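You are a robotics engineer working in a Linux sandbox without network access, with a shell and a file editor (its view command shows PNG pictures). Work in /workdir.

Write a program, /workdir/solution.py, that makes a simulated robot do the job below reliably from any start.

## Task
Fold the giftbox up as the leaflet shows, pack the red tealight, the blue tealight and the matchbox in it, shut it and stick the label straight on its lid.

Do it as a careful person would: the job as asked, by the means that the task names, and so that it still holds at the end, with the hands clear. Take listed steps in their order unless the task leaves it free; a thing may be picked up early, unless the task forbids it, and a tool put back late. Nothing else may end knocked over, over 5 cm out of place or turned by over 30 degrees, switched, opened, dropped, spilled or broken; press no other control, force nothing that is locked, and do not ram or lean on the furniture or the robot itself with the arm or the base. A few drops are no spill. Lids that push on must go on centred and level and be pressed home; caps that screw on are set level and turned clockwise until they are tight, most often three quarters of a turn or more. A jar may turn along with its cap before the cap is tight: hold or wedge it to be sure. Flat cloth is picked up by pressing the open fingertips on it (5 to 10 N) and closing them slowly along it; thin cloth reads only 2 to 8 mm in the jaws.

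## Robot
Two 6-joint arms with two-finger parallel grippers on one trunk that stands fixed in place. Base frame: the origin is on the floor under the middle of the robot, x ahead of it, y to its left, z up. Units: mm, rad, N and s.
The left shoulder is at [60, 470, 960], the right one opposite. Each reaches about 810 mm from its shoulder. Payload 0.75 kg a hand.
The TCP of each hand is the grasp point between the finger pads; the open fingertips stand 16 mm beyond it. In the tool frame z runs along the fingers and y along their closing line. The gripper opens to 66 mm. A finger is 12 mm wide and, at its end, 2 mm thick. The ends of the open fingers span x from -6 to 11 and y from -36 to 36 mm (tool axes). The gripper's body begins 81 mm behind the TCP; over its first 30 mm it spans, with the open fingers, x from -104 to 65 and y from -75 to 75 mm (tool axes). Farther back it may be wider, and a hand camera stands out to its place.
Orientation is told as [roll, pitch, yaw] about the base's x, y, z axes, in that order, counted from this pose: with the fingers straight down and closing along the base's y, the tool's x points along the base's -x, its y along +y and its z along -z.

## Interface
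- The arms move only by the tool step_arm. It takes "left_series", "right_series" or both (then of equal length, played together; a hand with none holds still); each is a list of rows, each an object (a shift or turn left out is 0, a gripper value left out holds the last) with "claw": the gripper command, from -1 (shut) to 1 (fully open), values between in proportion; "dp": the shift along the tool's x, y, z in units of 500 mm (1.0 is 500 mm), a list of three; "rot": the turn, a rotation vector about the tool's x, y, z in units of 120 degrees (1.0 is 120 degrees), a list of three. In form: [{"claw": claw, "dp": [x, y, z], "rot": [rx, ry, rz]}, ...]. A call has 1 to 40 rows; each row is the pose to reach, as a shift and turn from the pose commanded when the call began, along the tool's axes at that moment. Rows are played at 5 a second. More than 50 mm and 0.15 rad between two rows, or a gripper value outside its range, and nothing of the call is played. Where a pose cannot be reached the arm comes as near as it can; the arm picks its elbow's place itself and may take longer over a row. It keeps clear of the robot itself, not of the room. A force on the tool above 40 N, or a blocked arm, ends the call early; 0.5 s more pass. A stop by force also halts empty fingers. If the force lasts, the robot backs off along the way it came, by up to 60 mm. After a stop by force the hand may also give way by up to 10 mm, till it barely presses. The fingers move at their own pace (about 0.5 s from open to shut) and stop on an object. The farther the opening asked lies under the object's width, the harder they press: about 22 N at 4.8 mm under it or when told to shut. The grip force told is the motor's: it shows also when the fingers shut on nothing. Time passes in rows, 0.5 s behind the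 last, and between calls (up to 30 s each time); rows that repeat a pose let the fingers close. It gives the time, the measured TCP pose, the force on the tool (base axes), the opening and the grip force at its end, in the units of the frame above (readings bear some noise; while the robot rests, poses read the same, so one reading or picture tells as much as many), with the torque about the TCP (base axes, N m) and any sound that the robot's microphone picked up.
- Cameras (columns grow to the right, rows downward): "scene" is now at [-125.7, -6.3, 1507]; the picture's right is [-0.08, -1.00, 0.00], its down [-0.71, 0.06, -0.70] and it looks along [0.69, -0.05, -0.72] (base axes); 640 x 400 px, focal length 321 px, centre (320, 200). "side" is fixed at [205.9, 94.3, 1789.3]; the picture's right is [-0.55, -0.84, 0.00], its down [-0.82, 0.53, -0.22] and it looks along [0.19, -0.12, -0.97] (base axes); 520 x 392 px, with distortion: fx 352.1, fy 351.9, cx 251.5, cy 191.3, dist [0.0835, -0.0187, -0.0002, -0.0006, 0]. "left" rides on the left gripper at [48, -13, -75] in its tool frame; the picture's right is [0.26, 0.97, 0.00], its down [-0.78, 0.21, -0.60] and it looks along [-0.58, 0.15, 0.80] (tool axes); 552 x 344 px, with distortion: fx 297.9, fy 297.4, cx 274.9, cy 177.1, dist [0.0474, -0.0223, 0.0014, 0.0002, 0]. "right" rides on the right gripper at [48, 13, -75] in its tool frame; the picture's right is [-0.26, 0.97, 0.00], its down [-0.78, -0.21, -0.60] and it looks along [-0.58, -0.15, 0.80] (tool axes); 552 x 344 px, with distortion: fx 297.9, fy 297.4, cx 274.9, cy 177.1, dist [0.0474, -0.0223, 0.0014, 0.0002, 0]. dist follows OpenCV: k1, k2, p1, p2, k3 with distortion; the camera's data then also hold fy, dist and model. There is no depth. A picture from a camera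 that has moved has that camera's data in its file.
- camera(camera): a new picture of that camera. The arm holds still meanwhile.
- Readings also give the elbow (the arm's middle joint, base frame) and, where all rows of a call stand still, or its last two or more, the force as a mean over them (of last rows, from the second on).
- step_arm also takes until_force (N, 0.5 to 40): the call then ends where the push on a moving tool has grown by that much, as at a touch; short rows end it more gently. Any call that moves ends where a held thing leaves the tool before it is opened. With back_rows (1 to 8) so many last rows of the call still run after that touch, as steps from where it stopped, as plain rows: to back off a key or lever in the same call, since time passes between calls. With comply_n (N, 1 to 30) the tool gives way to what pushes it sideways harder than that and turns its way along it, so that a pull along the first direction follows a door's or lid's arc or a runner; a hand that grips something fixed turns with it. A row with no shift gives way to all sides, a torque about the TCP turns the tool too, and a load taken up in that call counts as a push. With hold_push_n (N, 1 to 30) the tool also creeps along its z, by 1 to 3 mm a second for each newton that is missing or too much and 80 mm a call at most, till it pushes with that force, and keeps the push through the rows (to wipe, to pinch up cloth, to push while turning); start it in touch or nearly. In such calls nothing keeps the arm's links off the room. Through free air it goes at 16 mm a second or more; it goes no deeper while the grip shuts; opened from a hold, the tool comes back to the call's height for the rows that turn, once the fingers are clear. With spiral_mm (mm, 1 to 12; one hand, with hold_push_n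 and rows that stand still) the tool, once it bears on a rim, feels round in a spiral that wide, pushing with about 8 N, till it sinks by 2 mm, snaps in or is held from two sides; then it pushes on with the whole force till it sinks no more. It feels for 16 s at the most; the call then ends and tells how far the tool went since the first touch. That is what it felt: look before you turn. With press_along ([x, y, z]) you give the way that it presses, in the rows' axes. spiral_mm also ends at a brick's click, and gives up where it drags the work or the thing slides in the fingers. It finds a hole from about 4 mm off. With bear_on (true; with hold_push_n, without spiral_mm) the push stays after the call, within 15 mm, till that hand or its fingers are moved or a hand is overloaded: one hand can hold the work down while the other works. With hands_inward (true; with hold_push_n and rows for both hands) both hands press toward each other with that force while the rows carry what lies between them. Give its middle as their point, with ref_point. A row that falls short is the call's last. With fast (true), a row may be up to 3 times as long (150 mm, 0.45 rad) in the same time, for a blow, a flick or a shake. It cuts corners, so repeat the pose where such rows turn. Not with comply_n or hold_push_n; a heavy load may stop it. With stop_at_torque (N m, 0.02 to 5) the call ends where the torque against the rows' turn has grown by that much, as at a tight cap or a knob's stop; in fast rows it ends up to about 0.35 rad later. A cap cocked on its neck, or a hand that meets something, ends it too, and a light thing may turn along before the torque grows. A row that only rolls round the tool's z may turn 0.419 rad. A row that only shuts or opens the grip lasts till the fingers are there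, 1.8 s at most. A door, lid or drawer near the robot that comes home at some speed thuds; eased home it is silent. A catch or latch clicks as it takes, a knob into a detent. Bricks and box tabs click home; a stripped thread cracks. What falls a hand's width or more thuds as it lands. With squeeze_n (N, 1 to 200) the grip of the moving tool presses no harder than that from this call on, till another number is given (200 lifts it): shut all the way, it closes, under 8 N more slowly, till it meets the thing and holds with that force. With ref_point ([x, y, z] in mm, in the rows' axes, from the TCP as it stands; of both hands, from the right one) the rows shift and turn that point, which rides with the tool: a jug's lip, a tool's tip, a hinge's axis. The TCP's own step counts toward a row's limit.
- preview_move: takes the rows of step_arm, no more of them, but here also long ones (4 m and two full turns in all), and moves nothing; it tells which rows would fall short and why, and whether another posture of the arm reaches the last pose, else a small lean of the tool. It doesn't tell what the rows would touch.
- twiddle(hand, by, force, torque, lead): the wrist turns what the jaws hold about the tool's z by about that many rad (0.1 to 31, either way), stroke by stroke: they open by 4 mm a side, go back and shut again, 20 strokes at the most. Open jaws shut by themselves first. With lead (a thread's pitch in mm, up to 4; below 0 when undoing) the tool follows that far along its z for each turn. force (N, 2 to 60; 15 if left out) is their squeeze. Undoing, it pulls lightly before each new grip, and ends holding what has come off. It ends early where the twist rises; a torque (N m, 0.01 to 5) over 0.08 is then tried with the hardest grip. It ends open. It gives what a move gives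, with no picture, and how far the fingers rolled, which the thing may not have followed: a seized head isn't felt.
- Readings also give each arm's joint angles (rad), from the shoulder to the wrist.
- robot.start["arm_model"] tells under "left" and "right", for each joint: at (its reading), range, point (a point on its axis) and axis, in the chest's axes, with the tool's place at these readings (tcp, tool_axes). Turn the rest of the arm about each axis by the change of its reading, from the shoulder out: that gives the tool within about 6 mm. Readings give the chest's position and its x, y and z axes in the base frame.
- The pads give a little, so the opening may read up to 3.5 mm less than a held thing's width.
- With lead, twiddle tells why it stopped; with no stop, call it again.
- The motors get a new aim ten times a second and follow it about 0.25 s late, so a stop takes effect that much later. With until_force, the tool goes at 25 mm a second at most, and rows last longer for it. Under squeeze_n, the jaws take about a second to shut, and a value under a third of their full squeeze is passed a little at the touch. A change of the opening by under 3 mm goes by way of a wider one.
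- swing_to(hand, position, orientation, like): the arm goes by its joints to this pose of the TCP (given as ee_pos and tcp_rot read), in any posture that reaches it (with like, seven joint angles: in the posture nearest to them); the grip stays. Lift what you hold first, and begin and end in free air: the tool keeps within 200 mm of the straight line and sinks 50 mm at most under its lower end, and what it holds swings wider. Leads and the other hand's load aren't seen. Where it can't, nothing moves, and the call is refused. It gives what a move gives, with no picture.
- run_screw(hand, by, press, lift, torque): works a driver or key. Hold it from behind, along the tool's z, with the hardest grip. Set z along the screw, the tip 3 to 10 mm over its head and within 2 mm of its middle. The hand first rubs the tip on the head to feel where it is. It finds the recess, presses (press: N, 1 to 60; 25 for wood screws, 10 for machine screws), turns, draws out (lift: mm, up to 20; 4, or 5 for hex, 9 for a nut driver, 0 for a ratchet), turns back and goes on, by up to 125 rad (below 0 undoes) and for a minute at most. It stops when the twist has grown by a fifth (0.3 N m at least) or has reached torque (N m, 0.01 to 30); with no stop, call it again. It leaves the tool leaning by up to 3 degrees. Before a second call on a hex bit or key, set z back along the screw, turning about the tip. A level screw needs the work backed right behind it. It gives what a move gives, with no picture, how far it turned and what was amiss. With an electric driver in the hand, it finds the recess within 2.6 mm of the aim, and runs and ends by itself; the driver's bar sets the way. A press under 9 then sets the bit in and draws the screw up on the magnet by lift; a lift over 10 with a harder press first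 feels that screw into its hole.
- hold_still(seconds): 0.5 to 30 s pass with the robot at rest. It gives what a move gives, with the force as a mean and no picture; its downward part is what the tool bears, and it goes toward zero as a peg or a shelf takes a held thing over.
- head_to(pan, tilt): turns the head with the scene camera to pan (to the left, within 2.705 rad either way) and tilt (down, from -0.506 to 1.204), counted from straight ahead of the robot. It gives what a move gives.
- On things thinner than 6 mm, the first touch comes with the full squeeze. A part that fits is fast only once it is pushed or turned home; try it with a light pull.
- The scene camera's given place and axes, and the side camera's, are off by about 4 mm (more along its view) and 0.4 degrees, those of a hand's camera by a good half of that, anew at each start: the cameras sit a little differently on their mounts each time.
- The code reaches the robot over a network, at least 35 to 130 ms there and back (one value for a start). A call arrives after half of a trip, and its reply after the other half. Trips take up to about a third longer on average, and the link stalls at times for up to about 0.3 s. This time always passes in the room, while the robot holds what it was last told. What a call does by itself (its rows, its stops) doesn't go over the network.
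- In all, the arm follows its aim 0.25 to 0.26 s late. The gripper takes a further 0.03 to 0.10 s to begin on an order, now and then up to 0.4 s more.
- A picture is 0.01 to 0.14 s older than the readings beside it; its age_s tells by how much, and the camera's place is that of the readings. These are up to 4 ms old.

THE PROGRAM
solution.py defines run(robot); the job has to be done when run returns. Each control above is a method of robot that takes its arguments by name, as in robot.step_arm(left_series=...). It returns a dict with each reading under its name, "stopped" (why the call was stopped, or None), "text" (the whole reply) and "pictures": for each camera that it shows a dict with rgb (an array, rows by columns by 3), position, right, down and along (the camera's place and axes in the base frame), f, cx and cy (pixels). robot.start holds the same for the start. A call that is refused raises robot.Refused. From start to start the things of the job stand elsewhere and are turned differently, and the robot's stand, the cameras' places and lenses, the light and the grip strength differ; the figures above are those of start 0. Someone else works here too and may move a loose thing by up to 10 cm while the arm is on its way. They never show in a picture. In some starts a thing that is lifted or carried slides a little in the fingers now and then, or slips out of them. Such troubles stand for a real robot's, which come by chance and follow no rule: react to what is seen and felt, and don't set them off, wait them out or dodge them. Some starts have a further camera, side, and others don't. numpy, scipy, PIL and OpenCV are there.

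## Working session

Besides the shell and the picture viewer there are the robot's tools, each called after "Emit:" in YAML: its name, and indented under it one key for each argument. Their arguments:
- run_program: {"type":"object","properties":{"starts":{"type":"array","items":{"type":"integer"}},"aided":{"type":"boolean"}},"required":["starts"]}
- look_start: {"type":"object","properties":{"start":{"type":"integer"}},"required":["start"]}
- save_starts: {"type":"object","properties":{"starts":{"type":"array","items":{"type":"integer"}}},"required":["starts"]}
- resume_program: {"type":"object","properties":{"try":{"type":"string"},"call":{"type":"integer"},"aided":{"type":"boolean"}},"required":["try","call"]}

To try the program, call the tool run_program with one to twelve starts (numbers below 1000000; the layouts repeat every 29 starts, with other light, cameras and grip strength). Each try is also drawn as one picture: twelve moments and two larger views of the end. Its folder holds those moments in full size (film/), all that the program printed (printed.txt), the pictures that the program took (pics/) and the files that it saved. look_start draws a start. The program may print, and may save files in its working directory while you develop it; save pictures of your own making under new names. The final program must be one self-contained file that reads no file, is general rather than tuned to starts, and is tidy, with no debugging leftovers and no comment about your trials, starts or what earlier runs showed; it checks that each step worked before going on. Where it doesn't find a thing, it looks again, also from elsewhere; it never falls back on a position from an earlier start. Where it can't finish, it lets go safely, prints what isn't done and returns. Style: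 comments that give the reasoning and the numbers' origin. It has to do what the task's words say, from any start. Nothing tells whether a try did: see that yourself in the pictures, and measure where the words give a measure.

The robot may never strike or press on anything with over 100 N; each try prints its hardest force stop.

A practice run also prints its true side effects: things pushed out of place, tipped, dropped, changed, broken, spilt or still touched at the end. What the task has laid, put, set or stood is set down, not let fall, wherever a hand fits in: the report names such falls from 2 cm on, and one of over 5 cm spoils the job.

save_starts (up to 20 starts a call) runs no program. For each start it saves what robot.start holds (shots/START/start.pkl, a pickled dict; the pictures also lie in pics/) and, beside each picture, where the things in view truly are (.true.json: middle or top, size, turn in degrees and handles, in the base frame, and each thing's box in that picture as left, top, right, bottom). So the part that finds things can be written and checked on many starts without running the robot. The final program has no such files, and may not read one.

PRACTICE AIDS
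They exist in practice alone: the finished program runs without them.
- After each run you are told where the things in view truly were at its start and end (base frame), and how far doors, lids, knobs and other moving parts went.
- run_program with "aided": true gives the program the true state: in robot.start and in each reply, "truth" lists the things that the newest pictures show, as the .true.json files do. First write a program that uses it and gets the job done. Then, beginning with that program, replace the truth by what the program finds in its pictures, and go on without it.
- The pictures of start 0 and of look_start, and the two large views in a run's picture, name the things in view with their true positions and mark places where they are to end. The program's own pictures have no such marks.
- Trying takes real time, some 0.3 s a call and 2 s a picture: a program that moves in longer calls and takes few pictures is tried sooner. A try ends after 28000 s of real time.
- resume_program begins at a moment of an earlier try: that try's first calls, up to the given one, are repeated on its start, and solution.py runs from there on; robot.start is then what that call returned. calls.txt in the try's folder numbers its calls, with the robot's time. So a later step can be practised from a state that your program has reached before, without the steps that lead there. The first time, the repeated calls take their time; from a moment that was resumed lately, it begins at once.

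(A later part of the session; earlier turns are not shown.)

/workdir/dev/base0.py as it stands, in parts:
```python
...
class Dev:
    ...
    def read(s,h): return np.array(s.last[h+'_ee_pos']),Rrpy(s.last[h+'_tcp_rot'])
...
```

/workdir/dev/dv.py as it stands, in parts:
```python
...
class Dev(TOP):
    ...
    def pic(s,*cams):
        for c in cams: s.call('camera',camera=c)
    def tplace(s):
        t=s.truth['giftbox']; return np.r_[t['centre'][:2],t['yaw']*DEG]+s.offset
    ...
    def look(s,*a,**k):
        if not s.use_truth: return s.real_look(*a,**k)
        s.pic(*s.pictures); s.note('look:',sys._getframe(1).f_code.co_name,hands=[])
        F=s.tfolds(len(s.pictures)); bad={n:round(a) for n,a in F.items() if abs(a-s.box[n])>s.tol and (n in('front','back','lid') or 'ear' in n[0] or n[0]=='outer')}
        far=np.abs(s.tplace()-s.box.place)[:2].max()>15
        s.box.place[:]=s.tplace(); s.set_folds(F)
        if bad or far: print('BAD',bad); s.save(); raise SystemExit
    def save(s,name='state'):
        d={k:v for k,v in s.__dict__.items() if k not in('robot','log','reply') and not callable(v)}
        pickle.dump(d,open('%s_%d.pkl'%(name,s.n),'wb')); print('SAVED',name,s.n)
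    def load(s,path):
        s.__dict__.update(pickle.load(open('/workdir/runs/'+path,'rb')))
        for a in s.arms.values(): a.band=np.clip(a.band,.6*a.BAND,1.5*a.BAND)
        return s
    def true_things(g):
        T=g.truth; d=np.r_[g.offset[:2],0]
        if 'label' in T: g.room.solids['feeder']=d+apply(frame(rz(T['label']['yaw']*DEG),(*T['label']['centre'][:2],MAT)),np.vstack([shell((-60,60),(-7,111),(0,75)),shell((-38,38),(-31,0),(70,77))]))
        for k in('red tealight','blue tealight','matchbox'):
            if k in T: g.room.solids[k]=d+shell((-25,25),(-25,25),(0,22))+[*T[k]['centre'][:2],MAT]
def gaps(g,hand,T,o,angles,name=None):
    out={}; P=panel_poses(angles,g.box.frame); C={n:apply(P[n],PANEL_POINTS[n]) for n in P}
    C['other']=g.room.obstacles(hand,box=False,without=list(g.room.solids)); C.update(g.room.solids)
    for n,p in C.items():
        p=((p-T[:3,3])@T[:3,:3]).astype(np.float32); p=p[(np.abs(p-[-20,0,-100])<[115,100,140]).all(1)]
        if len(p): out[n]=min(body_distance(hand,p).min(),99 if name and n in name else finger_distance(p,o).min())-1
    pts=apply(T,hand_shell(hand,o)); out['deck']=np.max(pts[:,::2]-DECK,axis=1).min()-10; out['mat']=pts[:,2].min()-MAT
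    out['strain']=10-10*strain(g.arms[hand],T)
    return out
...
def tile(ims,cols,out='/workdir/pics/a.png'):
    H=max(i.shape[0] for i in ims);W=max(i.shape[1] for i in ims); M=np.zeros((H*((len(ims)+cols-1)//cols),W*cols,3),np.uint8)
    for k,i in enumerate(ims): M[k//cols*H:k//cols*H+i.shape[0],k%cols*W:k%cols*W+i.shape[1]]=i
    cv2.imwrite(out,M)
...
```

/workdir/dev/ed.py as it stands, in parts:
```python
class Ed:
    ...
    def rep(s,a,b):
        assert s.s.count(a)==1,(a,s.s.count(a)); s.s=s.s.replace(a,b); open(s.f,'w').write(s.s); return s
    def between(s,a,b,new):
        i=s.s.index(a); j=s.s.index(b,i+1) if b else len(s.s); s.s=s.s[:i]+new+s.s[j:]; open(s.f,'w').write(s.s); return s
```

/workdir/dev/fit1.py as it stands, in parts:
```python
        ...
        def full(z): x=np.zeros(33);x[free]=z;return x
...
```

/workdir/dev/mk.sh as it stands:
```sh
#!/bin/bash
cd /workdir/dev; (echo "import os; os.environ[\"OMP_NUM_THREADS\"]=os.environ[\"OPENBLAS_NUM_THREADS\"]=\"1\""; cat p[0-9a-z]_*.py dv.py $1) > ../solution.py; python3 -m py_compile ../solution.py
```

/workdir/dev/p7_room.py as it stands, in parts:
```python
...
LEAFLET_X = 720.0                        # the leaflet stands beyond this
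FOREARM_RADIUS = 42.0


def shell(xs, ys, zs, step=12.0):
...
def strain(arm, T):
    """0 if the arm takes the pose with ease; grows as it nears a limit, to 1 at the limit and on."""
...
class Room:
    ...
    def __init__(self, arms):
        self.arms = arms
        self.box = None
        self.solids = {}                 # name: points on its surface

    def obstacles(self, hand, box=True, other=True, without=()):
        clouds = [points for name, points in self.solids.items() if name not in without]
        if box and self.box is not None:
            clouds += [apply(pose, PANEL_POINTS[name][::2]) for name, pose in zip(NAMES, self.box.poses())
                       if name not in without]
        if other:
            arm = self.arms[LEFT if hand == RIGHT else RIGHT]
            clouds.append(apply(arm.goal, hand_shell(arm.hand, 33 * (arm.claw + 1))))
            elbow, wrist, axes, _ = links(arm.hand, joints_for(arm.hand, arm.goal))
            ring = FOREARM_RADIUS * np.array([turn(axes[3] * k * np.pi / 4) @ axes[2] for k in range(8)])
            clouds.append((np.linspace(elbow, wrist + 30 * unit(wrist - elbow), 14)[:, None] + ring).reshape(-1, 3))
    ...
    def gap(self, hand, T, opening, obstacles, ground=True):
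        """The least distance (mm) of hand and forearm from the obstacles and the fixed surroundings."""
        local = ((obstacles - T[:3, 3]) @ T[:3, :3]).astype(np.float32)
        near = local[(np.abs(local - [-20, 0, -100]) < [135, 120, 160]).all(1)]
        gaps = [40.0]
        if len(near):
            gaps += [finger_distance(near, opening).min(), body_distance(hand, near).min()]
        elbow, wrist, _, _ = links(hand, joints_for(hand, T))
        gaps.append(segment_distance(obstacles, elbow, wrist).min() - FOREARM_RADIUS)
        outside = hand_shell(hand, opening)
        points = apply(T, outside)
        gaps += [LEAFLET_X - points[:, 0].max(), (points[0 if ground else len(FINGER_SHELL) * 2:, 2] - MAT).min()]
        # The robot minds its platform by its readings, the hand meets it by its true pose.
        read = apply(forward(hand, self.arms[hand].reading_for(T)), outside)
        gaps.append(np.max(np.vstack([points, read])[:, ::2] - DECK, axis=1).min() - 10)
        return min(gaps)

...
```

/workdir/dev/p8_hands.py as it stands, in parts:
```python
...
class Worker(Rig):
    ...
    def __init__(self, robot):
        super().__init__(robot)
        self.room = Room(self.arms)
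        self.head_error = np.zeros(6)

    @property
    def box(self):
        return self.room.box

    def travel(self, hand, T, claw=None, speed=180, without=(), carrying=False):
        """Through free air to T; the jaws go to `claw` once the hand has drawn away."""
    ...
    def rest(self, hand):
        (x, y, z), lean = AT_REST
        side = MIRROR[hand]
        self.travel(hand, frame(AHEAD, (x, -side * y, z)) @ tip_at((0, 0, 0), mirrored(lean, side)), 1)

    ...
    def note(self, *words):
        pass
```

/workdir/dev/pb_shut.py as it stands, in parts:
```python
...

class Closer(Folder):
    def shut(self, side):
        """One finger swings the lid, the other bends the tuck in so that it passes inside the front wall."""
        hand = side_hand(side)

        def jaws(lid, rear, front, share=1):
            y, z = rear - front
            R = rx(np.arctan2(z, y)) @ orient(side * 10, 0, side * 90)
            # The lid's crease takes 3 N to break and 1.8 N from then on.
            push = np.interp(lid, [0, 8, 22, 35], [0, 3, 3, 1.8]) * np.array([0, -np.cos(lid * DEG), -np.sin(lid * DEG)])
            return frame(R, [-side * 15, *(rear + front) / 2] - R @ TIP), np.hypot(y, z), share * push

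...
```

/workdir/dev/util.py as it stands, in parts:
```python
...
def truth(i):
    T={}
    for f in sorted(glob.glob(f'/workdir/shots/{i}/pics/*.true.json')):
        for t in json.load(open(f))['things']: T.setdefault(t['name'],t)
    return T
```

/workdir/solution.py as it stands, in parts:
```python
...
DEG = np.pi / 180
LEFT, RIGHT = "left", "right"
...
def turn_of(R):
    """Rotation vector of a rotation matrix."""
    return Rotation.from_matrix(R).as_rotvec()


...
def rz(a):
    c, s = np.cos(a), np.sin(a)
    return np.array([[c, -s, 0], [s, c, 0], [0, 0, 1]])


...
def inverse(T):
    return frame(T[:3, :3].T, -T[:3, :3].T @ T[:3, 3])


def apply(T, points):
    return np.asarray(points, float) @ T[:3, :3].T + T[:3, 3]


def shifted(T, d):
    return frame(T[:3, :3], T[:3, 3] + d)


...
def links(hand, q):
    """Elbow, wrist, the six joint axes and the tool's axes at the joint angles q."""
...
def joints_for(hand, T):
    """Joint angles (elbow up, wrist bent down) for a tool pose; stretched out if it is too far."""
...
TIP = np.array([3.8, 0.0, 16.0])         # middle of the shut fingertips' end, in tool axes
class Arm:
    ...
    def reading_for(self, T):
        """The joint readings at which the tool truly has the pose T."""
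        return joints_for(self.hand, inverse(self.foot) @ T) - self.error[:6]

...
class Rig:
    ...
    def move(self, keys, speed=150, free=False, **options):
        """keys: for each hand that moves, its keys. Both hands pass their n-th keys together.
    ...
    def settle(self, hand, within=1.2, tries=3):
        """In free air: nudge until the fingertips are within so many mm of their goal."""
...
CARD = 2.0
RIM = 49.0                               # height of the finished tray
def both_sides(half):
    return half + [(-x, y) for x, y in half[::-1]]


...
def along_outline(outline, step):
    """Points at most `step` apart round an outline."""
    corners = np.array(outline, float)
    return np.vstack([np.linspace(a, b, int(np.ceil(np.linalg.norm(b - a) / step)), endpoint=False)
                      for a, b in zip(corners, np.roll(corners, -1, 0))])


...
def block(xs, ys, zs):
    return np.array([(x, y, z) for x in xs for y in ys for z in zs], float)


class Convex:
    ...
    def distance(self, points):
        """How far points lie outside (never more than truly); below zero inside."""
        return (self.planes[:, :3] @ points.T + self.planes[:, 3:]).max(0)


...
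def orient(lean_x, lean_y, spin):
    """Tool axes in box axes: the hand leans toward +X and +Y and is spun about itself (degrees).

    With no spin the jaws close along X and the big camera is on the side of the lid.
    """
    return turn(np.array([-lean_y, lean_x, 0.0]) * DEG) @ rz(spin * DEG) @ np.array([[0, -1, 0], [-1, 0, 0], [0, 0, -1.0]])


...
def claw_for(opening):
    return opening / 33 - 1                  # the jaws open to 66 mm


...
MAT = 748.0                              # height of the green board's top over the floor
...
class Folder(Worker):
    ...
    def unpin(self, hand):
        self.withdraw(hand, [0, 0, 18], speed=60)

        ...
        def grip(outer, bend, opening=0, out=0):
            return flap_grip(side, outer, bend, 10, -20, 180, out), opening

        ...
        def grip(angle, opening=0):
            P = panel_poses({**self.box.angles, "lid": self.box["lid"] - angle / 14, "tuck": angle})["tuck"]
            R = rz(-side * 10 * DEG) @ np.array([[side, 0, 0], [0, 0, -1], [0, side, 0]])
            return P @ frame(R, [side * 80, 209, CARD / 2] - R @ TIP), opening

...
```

```bash
cd /workdir/dev
python3 - <<'E'
import json,glob
for n in (13,10,14):
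    for t in json.load(open(glob.glob('/workdir/shots/%d/pics/*scene.true.json'%n)[0])):
        if t['name'] in('red tealight','blue tealight','matchbox','label') or n==13 and 'giftbox' not in t['name']: print(n,t)
E
cat dry.py; ls ../runs/086_start13 | head -30; ls ../runs | tail -5; du -sh ../runs
```

```text
exec(open('/workdir/dev/lib.py').read())
class Dry(Dev):
    """kinematic dry run: worst strain and gaps by step"""
    def call(s,name,**k): return s.reply
    def swing(s,h,T): s.arms[h].goal=T; s.arms[h].adrift=False
    def settle(s,*a,**k): pass
    def look(s,*a,**k): pass
    def note(s,*a,**k): pass
    def play(s,paths,*a,**k):
        f=sys._getframe(1); names=[]
        while f: names.append((f.f_code.co_name,f.f_lineno)); f=f.f_back
        step=[n for n in names if n[0] not in('move','do','sweep','approach','withdraw','travel','pin','unpin','pinch','tilt','<module>','dry','script','rest','<lambda>')]
        tag='%s:%d'%step[0] if step else 'top'
        trav=any(n[0]=='travel' for n in names)
        for h,path in paths.items():
            for T,c,_ in path[::2]+path[-1:]:
                G=gaps(s,h,T,33*(c+1),s.box.angles)
                for n,d in G.items():
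                    if n in PANELS and not (trav or s.boxgaps): continue
                    if n=='mat': continue
                    if d<(5 if n=='strain' else 4 if n in PANELS else s.limit):
                        k=(tag,h[0],n); s.worst[k]=min(s.worst.get(k,99),d)
            a=s.arms[h]; a.goal,a.claw,a.push=path[-1]; a.q=a.reading_for(a.goal)
def dry(script,x,y,limit=10,boxgaps=False,feeder=305):
    class Fake: pass
    f=Fake(); f.start=pickle.load(open('/workdir/shots/4/start.pkl','rb')); g=Dry(f); g.limit=limit; g.boxgaps=boxgaps
    g.room.box=Box((x,y,-90*DEG))
    for a in g.arms.values(): a.adrift=False
    g.room.solids['feeder']=apply(frame(AHEAD,(x+54,y-feeder-60,MAT)),np.vstack([shell((-60,60),(-7,111),(0,75)),shell((-38,38),(-31,0),(70,77))]))
    for h in HANDS: g.rest(h)
    g.worst={}; script(g)
    print((x,y),'; '.join('%s %s %s %.0f'%(*k,d) for k,d in g.worst.items()))
    return g
calls.txt
film
film.png
pics
printed.txt
solution.py
state_341.pkl
view_341.pkl
086_start13
087_start13
088_start13
089_start13
090_start13
670M	../runsTraceback (most recent call last):
  File "<stdin>", line 4, in <module>
TypeError: string indices must be integers, not 'str'
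```

```bash
cd /workdir/dev; cat > t.py <<'E'
exec(open('lib.py').read())
import json
ims=[]
for n in (0,4,10,13,14,18,28,22):
    im=cv2.imread(glob.glob('/workdir/shots/%d/pics/*scene.png'%n)[0]); 
    ims.append(cv2.resize(im[110:330,0:300],None,fx=1.3,fy=1.3,interpolation=cv2.INTER_CUBIC))
tile(ims,4)
E
python3 t.py
```

```text
(no output)
```

View /workdir/pics/a.png

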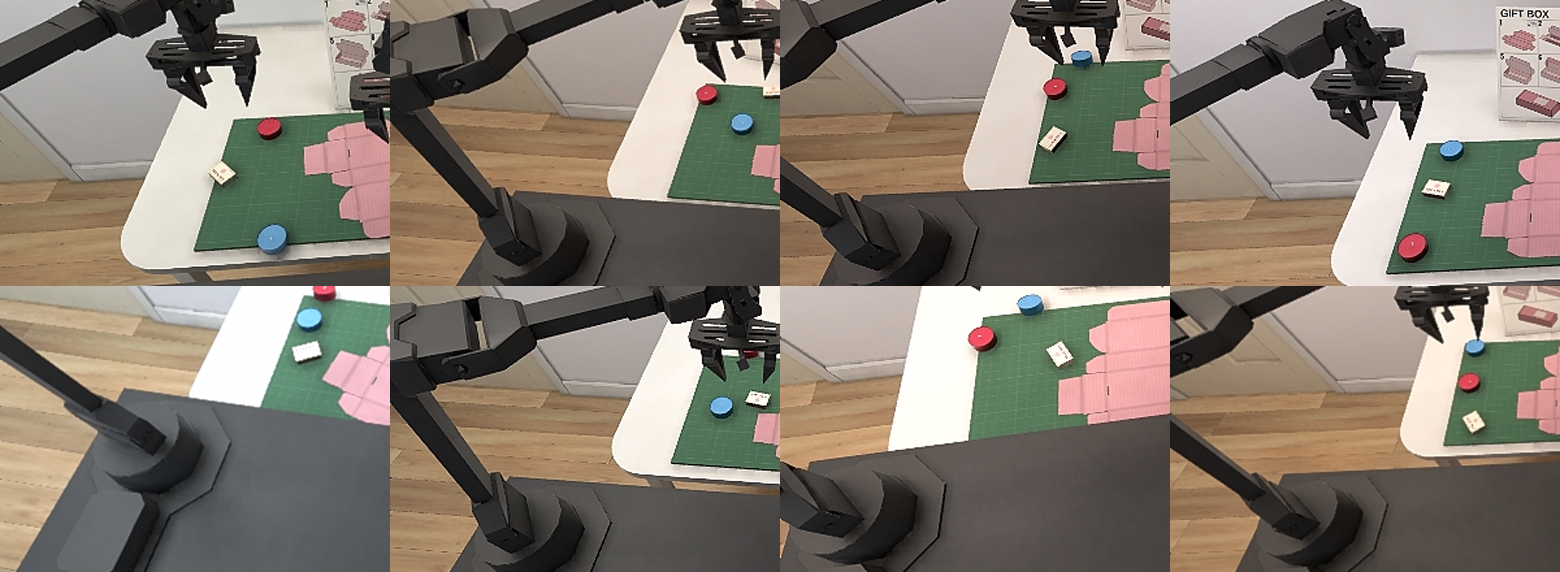

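```bash
cd /workdir/dev; python3 - <<'E'
import pickle,glob,json
for n in range(29):
    T={}
    for f in glob.glob('/workdir/shots/%d/pics/*.true.json'%n):
        d=json.load(open(f)); d=d['things'] if isinstance(d,dict) and 'things' in d else d
        if isinstance(d,dict): d=[v for v in d.values() if isinstance(v,list) and v and isinstance(v[0],dict)][0]
        for t in d: T[t['name']]=t
    if n==13: print(T['matchbox'],T['red tealight'],T['label'],list(T))
    s=''
    for k in('giftbox','red tealight','blue tealight','matchbox','label'):
        if k in T: t=T[k]; s+=' %s(%.0f,%.0f,%.0f y%.0f t%s)'%(k[0],*t['centre'],t.get('yaw',0),t.get('tilt',''))
    print(n,s.replace(' t0)',')').replace(' t0.0)',')'))
E
```

```text
0  g(510,-13,749 y98) r(577,289,759 y-107) b(284,236,759 y162) m(451,372,756 y-134) l(443,-305,823 y-90)
1  g(323,53,749 y-96) r(361,357,759 y-160) b(469,260,759 y-169) m(556,298,756 y178) l(396,-327,823 y-90)
2  g(333,-27,749 y-90) r(400,288,759 y-120) b(547,230,759 y167) m(420,198,756 y-56) l(386,-332,823 y-90)
3  g(334,-14,749 y-90) r(433,294,759 y1) b(519,302,759 y-27) m(436,209,756 y-111) l(387,-319,823 y-90)
4  g(339,-50,749 y-90) r(524,319,759 y113) b(434,207,759 y-144) m(553,144,756 y-83) l(393,-355,823 y-90)
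5  g(437,17,749 y-91) r(632,395,759 y90) b(630,223,759 y-165) m(428,375,756 y-52) l(487,-289,823 y-91)
6  g(289,0,749 y-90) r(374,352,759 y93) b(518,350,759 y-97) m(477,219,756 y118) l(343,-305,823 y-90)
7  g(289,-100,749 y-90) r(470,275,759 y33) b(495,113,759 y59) m(407,113,756 y-24) l(343,-405,823 y-90)
8  g(389,-100,749 y-90) r(297,187,759 y-146) b(607,264,759 y77) m(491,130,756 y141) l(443,-405,823 y-90)
9  g(339,-50,749 y-90) r(433,285,759 y2) b(514,196,759 y60) m(362,318,756 y107) l(393,-355,823 y-90)
10  g(339,-50,749 y-90) r(480,318,759 y-103) b(582,265,758 y132 t18) m(331,300,756 y-30) l(393,-355,823 y-90)
11  g(335,-98,749 y-90) r(311,211,759 y-174) b(426,208,759 y7) m(305,282,756 y179) l(391,-403,823 y-90)
12  g(390,16,749 y-90) r(286,314,759 y52) b(598,227,759 y-91) m(449,394,756 y-60) l(444,-288,823 y-90)
{'name': 'matchbox', 'centre': [468.0, 309.0, 756.0], 'size': [53.0, 36.0, 16.0], 'yaw': -104.0, 'tilt': 0, 'foot_top_z': [748.0, 764.0], 'box': [234, 77, 283, 122]} {'name': 'red tealight', 'centre': [321.0, 325.0, 759.0], 'size': [55.0, 55.0, 22.0], 'yaw': -3.0, 'tilt': 0, 'foot_top_z': [748.0, 770.0]} {'name': 'label', 'centre': [441.0, -324.0, 823.0], 'size': [75.0, 62.0, 0.0], 'yaw': -90.0, 'tilt': 0, 'foot_top_z': [823.0, 824.0]} ['giftbox', 'red tealight', 'giftbox inside', 'blue tealight', 'matchbox', 'label', 'giftbox front wall', 'giftbox right front ear', 'giftbox right outer wall', 'giftbox left inner wall', 'giftbox right wall top', 'giftbox left wall top', 'giftbox right inner wall', 'giftbox left outer wall', 'giftbox back wall', 'giftbox right back ear']
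13  g(386,-19,749 y-90) r(321,325,759 y-3) b(585,296,759 y100) m(468,309,756 y-104) l(441,-324,823 y-90)
14  g(287,65,749 y-105) r(536,338,757 y-25 t15) b(445,347,759 y-152) m(358,328,756 y118) l(343,-305,823 y-90)
15  g(385,-52,749 y-90) r(376,310,759 y15) b(589,276,759 y165) m(457,235,756 y-146) l(441,-356,823 y-90)
16  g(320,-92,749 y-102) r(361,321,759 y112) b(534,323,759 y129) m(505,139,756 y100) l(393,-355,823 y-90)
17  g(386,-76,749 y-90) r(395,269,759 y-133) b(290,139,759 y104) m(482,130,756 y129) l(442,-380,823 y-90)
18  g(389,-50,749 y-90) r(645,223,756 y-77 t11) b(434,254,759 y139) m(467,169,756 y80) l(443,-355,823 y-90)
19  g(387,-24,749 y-90) r(368,319,759 y-19) b(584,282,759 y-157) m(343,234,756 y-71) l(442,-329,823 y-90)
20  g(389,0,749 y-90) r(377,319,759 y55) b(604,211,759 y171) m(555,383,756 y59) l(443,-305,823 y-90)
21  g(334,14,749 y-90) r(391,395,759 y-107) b(573,325,759 y-154) m(325,277,756 y98) l(388,-291,823 y-90)
22  g(385,-64,749 y-90) r(457,284,759 y-111) b(590,286,759 y112) m(330,255,756 y-147) l(438,-369,823 y-90)
23  g(386,-73,749 y-89) r(553,127,759 y-39) b(420,311,759 y-123) m(592,211,756 y142) l(445,-378,823 y-89)
24  g(392,-21,749 y-90) r(567,389,759 y119) b(563,262,759 y56) m(350,247,756 y88) l(487,-288,823 y-90)
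25  g(332,-121,749 y-90) r(548,210,759 y76) b(297,175,759 y-157) m(544,84,756 y142) l(386,-426,823 y-90)
26  g(382,11,749 y-89) r(515,369,759 y80) b(530,267,759 y-19) m(339,352,756 y90) l(441,-293,823 y-89)
27  g(368,-37,749 y-90) r(344,298,759 y-2) b(522,195,759 y119) m(466,296,756 y59) l(443,-355,823 y-90)
28  g(289,0,749 y-90) r(455,377,759 y54) b(539,277,757 y-92 t13) m(388,208,756 y27) l(343,-305,823 y-90)
```

```bash
cd /workdir/dev; cat > pa_pack.py <<'E'


# ---------------------------------------------------------------- packing

SLOTS = {MATCHBOX: 0, RED: -56, BLUE: 56}        # box X; this leaves a finger's room between the things
PACK_LEAN = 21                           # the hand's camera then clears the lid, and the fingers the front wall


class Packer(Folder):
    """The left hand moves the things, which all lie on its side."""

    def grips(self, thing):
        """The ways to take a thing, best first: (how free it is, its frame with X across the jaws)."""
        arm, obstacles = self.arms[LEFT], self.room.obstacles(LEFT, without=[thing.name])
        found = []
        for yaw in thing.jaw_yaws():
            F = frame(rz(yaw), thing.place[:3])
            poses = [shifted(F @ thing.grip, [0, 0, up]) for up in (0, 25, 70)]
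            gap = min(self.room.gap(LEFT, T, thing.opening, obstacles, ground=False) for T in poses)
            ease = 1 - max(strain(arm, T) for T in poses)
            # Among free grips, take the one that turns the wrist least on the way to the box.
            way = np.abs(arm.reading_for(poses[0]) - arm.reading_for(self.box.frame @ thing.grip))[3:].sum()
            found.append((min(gap, 20 * ease), min(gap, 20 * ease, 14) - way, F))
        return [(free, F) for free, _, F in sorted(found, key=lambda grip: -grip[1])]

    def pick(self, name):
        thing, arm = self.things[name], self.arms[LEFT]
        for _ in range(5):
            # It may have been moved meanwhile: go on only once it is seen under the open jaws.
            free, F = self.grips(thing)[0]
            self.travel(LEFT, shifted(F @ thing.grip, [0, 0, 60]), claw_for(thing.opening))
            before = thing.place.copy()
            self.look_at(name)
            if np.linalg.norm((thing.place - before)[:2]) < 15:
                break
        yaw = min(thing.jaw_yaws(F), key=lambda yaw: np.linalg.norm(turn_of(rz(yaw).T @ F[:3, :3])))
        T = frame(rz(yaw), thing.place[:3]) @ thing.grip
        self.move({LEFT: [shifted(T, [0, 0, 45]), shifted(T, [0, 0, 22])]}, 100, free=True)
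        self.settle(LEFT, 1.5)
        self.move({LEFT: [T]}, 50)
        self.move({LEFT: [(T, claw_for(thing.width - 8))] * 6})
        self.note("gripped", name, "free %.0f" % free)
        self.room.lift(LEFT, thing)
        self.move({LEFT: [shifted(T, [0, 0, 35])]}, 70, carrying=True)

    def set_down(self, name, F, over):
        """Set the held thing down at the frame F, coming from `over` mm above it."""
        thing, T = self.things[name], F @ self.things[name].grip
        self.travel(LEFT, shifted(T, [0, 0, over]), speed=140, carrying=True)
        self.settle(LEFT, 1.5)
        self.note("over")
        self.move({LEFT: [shifted(T, [0, 0, 8])]}, 60, carrying=True)
        self.move({LEFT: [T, T]}, 20, carrying=True)
        self.note("down")
        self.move({LEFT: [(T, claw_for(thing.width + 6))] * 4})
        self.room.put(LEFT, thing, F)
        self.move({LEFT: [shifted(T, -25 * T[:3, 2]), shifted(T, [0, 0, over - 20] - 25 * T[:3, 2])]}, 60)

    def pack(self, name):
        self.pick(name)
        self.look()
        self.set_down(name, self.box.frame @ frame(p=(SLOTS[name], 2, CARD)), RIM + 12)
        self.look()
E
cat > p6a_things.py <<'E'


# ---------------------------------------------------------------- the things to pack

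RED, BLUE, MATCHBOX = "red tealight", "blue tealight", "matchbox"


class Thing:
    """`place` is the middle of its underside and its yaw. Sizes (mm) are measured in the pictures."""

    def __init__(self, name, place):
        self.name, self.place = name, np.array(place, float)
        self.round = name != MATCHBOX
        self.width, self.height = (55, 22) if self.round else (36, 16)
        self.opening = min(66, self.width + 18)
        angles = np.arange(0, 360, 10) * DEG
        self.outline = (27.5 * np.c_[np.cos(angles), np.sin(angles)] if self.round
                        else along_outline(both_sides([(18, -26.5), (18, 26.5)]), 4))
        R = orient(0, -PACK_LEAN, 180)
        self.grip = frame(R, [0, 0, self.height / 2] - R @ (TIP - [0, 0, 3]))

    @property
    def frame(self):
        return frame(rz(self.place[3]), self.place[:3])

    def jaw_yaws(self, F=None):
        if self.round:
            return np.arange(0, 360, 15) * DEG
        return self.place[3] + np.array([0, np.pi])

    def shell(self):
        return apply(self.frame, np.vstack([np.c_[share * self.outline, np.full(len(self.outline), z)] for share, z in
                                            ((1, 2), (1, self.height / 2), (1, self.height), (0.5, self.height))]))
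E
mv p6a_things.py p6_things.py
python3 - <<'E'
exec(open('ed.py').read())
e=Ed('p7_room.py')
e.rep('''        self.solids = {}                 # name: points on its surface
''','''        self.solids = {}                 # name: points on its surface
        self.laden = set()               # the hands that carry something

    def lift(self, hand, thing):
        self.solids.pop(thing.name, None)
        self.laden.add(hand)

    def put(self, hand, thing, F):
        thing.place[:] = *F[:3, 3], np.arctan2(F[1, 0], F[0, 0])
        self.solids[thing.name] = thing.shell()
        self.laden.discard(hand)
''')
e.rep('''        elbow, wrist, _, _ = links(hand, joints_for(hand, T))
        gaps.append(seg''','''            if hand in self.laden:
                gaps.append(LOAD.distance(near).min())
        elbow, wrist, _, _ = links(hand, joints_for(hand, T))
        gaps.append(seg''')
e.rep('''FOREARM_RADIUS = 42.0
''','''FOREARM_RADIUS = 42.0
LOAD = Convex(block((-28, 36), (-30, 30), (-5, 28)))      # what a carried thing takes up, in tool axes
''')
e=Ed('p8_hands.py')
e.rep('''        self.head_error = np.zeros(6)
''','''        self.head_error = np.zeros(6)
        self.things = {}
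''')
e=Ed('pb_shut.py'); e.rep('class Closer(Folder)','class Closer(Packer)')
e=Ed('dv.py')
e.between('    def true_things(g):','def gaps(','''    def W(g):
        c=getattr(g,'pivot',np.array([386.4,-19,0])); return frame(rz(g.offset[2]),c+[*g.offset[:2],0])@frame(p=-c)
    def tframe(g,k):
        t=g.truth[k]; return g.W()@frame(rz(t['yaw']*DEG),[*t['centre'][:2],t['centre'][2]-t['size'][2]/2])
    def true_things(g):
        T=g.truth
        if 'label' in T: F=g.tframe('label'); g.room.solids['feeder']=apply(frame(F[:3,:3],(*F[:2,3],MAT)),np.vstack([shell((-60,60),(-7,111),(0,75)),shell((-38,38),(-31,0),(70,77))]))
        for k in(RED,BLUE,MATCHBOX):
            if k in T: g.true_thing(k)
    def true_thing(g,k):
        t=g.things.setdefault(k,Thing(k,np.zeros(4))); L=set(g.room.laden); g.room.put(LEFT,t,g.tframe(k)@frame(rz(np.pi/2))); g.room.laden=L
    def look_at(g,k):
        g.pic(LEFT); g.true_thing(k)
    def inbox(g):
        B=frame(rz(g.tplace()[2]),[*g.tplace()[:2],MAT])
        for k in g.things:
            F=inverse(B)@g.tframe(k); print('   ',k,F[:3,3],'yaw %.0f tilt'%(np.arctan2(F[1,0],F[0,0])/DEG),g.truth[k]['tilt'],'age',g.n-g.truth[k]['n'])
''')
e.rep("        for a in s.arms.values(): a.band","        if not hasattr(s.room,'laden'): s.room.laden=set()\n        for a in s.arms.values(): a.band")
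E
cat ed.py; ls p6*
cat > f5.py <<'E'
def run(robot):
    g=Dev(robot).load('086_start13/state_341.pkl'); g.pictures=('scene',); g.true_things()
    g.unpin(RIGHT); g.rest(RIGHT); g.look()
    for k in SLOTS:
        g.pack(k); g.pic(LEFT); g.inbox()
    g.rest(LEFT); g.look(); g.inbox(); g.save()
E
./mk.sh f5.py; grep -n "^class \|^SLOTS\|^RED" ../solution.py
```

```text
class Ed:
    def __init__(s,f): s.f='/workdir/dev/'+f; s.s=open(s.f).read()
    def rep(s,a,b):
        assert s.s.count(a)==1,(a,s.s.count(a)); s.s=s.s.replace(a,b); open(s.f,'w').write(s.s); return s
    def between(s,a,b,new):
        i=s.s.index(a); j=s.s.index(b,i+1) if b else len(s.s); s.s=s.s[:i]+new+s.s[j:]; open(s.f,'w').write(s.s); return s
p6_sight.py
p6_things.py
136:class Arm:
241:class Mishap(Exception):
245:class Rig:
437:class Convex:
544:class View:
636:class Box:
705:class Match:
801:RED, BLUE, MATCHBOX = "red tealight", "blue tealight", "matchbox"
804:class Thing:
873:class Room:
964:class Unfinished(Exception):
987:class Worker(Rig):
1110:class Stroke:
1146:class Folder(Worker):
1462:SLOTS = {MATCHBOX: 0, RED: -56, BLUE: 56}        # box X; this leaves a finger's room between the things
1466:class Packer(Folder):
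1531:class Closer(Packer):
1581:class Dev(TOP):
```

Emit:
resume_program:
  try: "086_start13"
  call: 341
  aided: true

```text
start 13: the program ran to its end; ended at 794 s after 55 calls; force stops 0; side effects: none; picture: runs/091_start13/film.png
truly, at the start (base frame, mm): giftbox middle [386.0, -19.0, 749.0], turned -90.0 degrees; red tealight middle [321.0, 325.0, 759.0], turned -3.0 degrees; giftbox inside top [390.0, -19.0, 750.0], turned -90.0 degrees; blue tealight middle [585.0, 296.0, 759.0], turned 100.0 degrees; matchbox middle [468.0, 309.0, 756.0], turned -104.0 degrees; label middle [441.0, -324.0, 823.0], turned -90.0 degrees; giftbox front wall middle [317.0, -19.0, 749.0], turned to 0.0 degrees (shut 90.0, open 0.0); giftbox right front ear middle [319.0, -152.0, 749.0], turned to -0.0 degrees (shut 90.0, open 0.0); giftbox right outer wall middle [387.0, -159.0, 749.0], turned to 0.0 degrees (shut 90.0, open 0.0); giftbox left inner wall middle [386.0, 171.0, 749.0], turned to -0.0 degrees (shut 90.0, open 0.0); giftbox right wall top middle [387.0, -185.0, 749.0], turned to -0.0 degrees (shut 90.0, open 0.0); giftbox left wall top middle [386.0, 146.0, 749.0], turned to -0.0 degrees (shut 90.0, open 0.0); giftbox right inner wall middle [387.0, -210.0, 749.0], turned to -0.0 degrees (shut 90.0, open 0.0); giftbox left outer wall middle [386.0, 120.0, 749.0], turned to 0.0 degrees (shut 90.0, open 0.0); giftbox back wall middle [456.0, -19.0, 749.0], turned to -0.0 degrees (shut 90.0, open 0.0); giftbox right back ear middle [454.0, -152.0, 749.0], turned to 0.0 degrees (shut 90.0, open 0.0)
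truly, at the end (base frame, mm): giftbox middle [393.0, 44.0, 749.0], turned -92.0 degrees; red tealight middle [373.0, 264.0, 759.0], turned -4.0 degrees; giftbox inside top [397.0, 44.0, 750.0], turned -92.0 degrees; blue tealight middle [393.0, -12.0, 761.0], turned 80.0 degrees; matchbox middle [394.0, 47.0, 758.0], turned -1.0 degrees; label middle [442.0, -323.0, 823.0], turned -90.0 degrees; label feeder middle [494.0, -323.0, 785.0], turned -90.0 degrees; giftbox left lid wing middle [442.0, 166.0, 842.0], turned to 1.3 degrees (shut 90.0, open 0.0); giftbox left wall top middle [397.0, 157.0, 796.0], turned to 91.6 degrees (shut 90.0, open 0.0); giftbox left inner wall middle [397.0, 155.0, 773.0], turned to 87.5 degrees (shut 90.0, open 0.0); giftbox right lid wing middle [433.0, -82.0, 842.0], turned to 1.0 degrees (shut 90.0, open 0.0); giftbox tuck flap middle [436.0, 42.0, 906.0], turned to -0.0 degrees (shut 90.0, open 0.0); giftbox right wall top middle [389.0, -70.0, 796.0], turned to 88.3 degrees (shut 90.0, open 0.0); giftbox lid middle [438.0, 42.0, 841.0], turned to 0.2 degrees (shut 90.0, open 0.0); giftbox right outer wall middle [389.0, -72.0, 773.0], turned to 89.4 degrees (shut 90.0, open 0.0); giftbox right front ear middle [363.0, -69.0, 770.0], turned to 89.4 degrees (shut 90.0, open 0.0)
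truly, parts that move: giftbox front wall turns from 90 (shut) to 0 (open) degrees: 0 at the start, 0 to 91.6 on the way, 91.6 at the end; giftbox right front ear turns from 90 (shut) to 0 (open) degrees: -0 at the start, -0 to 89.4 on the way, 89.4 at the end; giftbox right outer wall turns from 90 (shut) to 0 (open) degrees: 0 at the start, 0 to 89.4 on the way, 89.4 at the end; giftbox left inner wall turns from 90 (shut) to 0 (open) degrees: -0 at the start, -0 to 87.5 on the way, 87.5 at the end; giftbox right wall top turns from 90 (shut) to 0 (open) degrees: -0 at the start, -0 to 88.3 on the way, 88.3 at the end; giftbox left wall top turns from 90 (shut) to 0 (open) degrees: -0 at the start, -0 to 91.6 on the way, 91.6 at the end; giftbox right inner wall turns from 90 (shut) to 0 (open) degrees: -0 at the start, -0 to 90.8 on the way, 90.8 at the end; giftbox left outer wall turns from 90 (shut) to 0 (open) degrees: 0 at the start, 0 to 89.4 on the way, 89.4 at the end
344 look: run t699 r e[-0.  -1.5  0.8] F[-2  5  0] o66.1  | Lin 88, Ltop 92
350 gripped matchbox free 20 t712 l e[ 0.6 -0.3 -0.4] F[0 2 1] o33.9  | 
352 look: pack t713 l e[0.4 1.1 0.2] F[ 0 -1 -3] o33.9  | 
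356 over t729 l e[0.6 0.  0.1] F[ 4  4 -1] o33.9  | 
358 down t732 l e[ 0.1 -0.8  0.6] F[ 0 -2  4] o33.9  | 
361 look: pack t735 l e[-1.1 -0.7 -1. ] F[ 1  1 -2] o42.2  | 
    red tealight [-279.3  -82.2    0. ] yaw 89 tilt 0 age 0
    blue tealight [-259.6  182.7    0. ] yaw -168 tilt 0 age 0
    matchbox [-0.  -0.4  2. ] yaw 90 tilt 0 age 0
368 gripped red tealight free 20 t746 l e[-0.4 -0.2 -0.7] F[-2 -2  1] o46.8  | 
370 look: pack t747 l e[ 0.4 -0.1  1.1] F[-1  0 -3] o46.8  | 
373 over t753 l e[-1.1  0.6 -0.1] F[ 5  4 -3] o46.8  | 
375 down t756 l e[-0.6  0.6  0.8] F[-3 -3  2] o46.8  | 
378 look: pack t759 l e[-0.3  0.4 -0.9] F[ 0  0 -2] o61.0  | 
    red tealight [-218.2  -29.     0. ] yaw 88 tilt 0 age 0
    blue tealight [-258.6  182.7    0. ] yaw -168 tilt 0 age 0
    matchbox [ 1.  -0.4  2. ] yaw 90 tilt 0 age 0
385 gripped blue tealight free 20 t770 l e[ 0.1 -0.7 -1.4] F[ 0  1 -2] o53.4  | 
387 look: pack t771 l e[-1.3 -0.3 -3. ] F[ 1  0 -4] o53.4  | 
388 over t778 l e[-0.1 -1.4 -0.2] F[0 0 1] o52.9  | 
390 down t781 l e[-0.9 -1.6  0.8] F[-5 -3  1] o52.9  | 
393 look: pack t784 l e[-1.5 -0.8 -3.3] F[ 0  0 -3] o60.7  | 
    red tealight [-219.2  -28.1    0. ] yaw 88 tilt 0 age 0
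    blue tealight [55.9  1.6  2. ] yaw 172 tilt 0 age 0
    matchbox [-3.1  0.5  2. ] yaw 91 tilt 0 age 0
396 look: run t794 l e[1.4 0.2 1.4] F[1 4 0] o65.7  | Rbear 89
    red tealight [-219.2  -28.1    0. ] yaw 88 tilt 0 age 0
    blue tealight [55.9  1.6  2. ] yaw 172 tilt 0 age 0
    matchbox [-3.1  0.5  2. ] yaw 91 tilt 0 age 0
SAVED state 396
```

```bash
cd /workdir/dev; cat > t.py <<'E'
exec(open('lib.py').read())
ims=[]
for f in sorted(glob.glob('/workdir/runs/091_start13/view_*.pkl')):
    d=pickle.load(open(f,'rb')); print(f[-7:-4],d['cam'],d['truth']['red tealight']['centre'],d['truth']['red tealight']['n'])
    if d['cam']=='left': ims.append(d['pic']['rgb'][::-1,::-1,::-1])
tile(ims,3)
E
python3 t.py; sed -n 360,370p ../runs/091_start13/calls.txt | cut -c1-100
```

```text
344 scene [322.0, 326.0, 759.0] 344
347 left [322.0, 326.0, 759.0] 347
352 scene [322.0, 326.0, 759.0] 352
361 scene [322.0, 326.0, 759.0] 361
362 left [322.0, 326.0, 759.0] 362
364 left [329.0, 318.0, 759.0] 364
370 scene [373.0, 264.0, 759.0] 370
378 scene [373.0, 264.0, 759.0] 378
379 left [373.0, 264.0, 759.0] 379
381 left [373.0, 264.0, 759.0] 381
387 scene [373.0, 264.0, 759.0] 387
393 scene [373.0, 264.0, 759.0] 393
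394 left [373.0, 264.0, 759.0] 394
396 scene [373.0, 264.0, 759.0] 396
360 735.3 s step_arm
361 735.4 s camera
362 735.5 s camera
363 740.5 s step_arm
364 740.5 s camera
365 741.7 s step_arm
366 742.7 s step_arm
367 743.9 s step_arm
368 745.7 s step_arm
369 746.9 s step_arm
370 746.9 s camera
```

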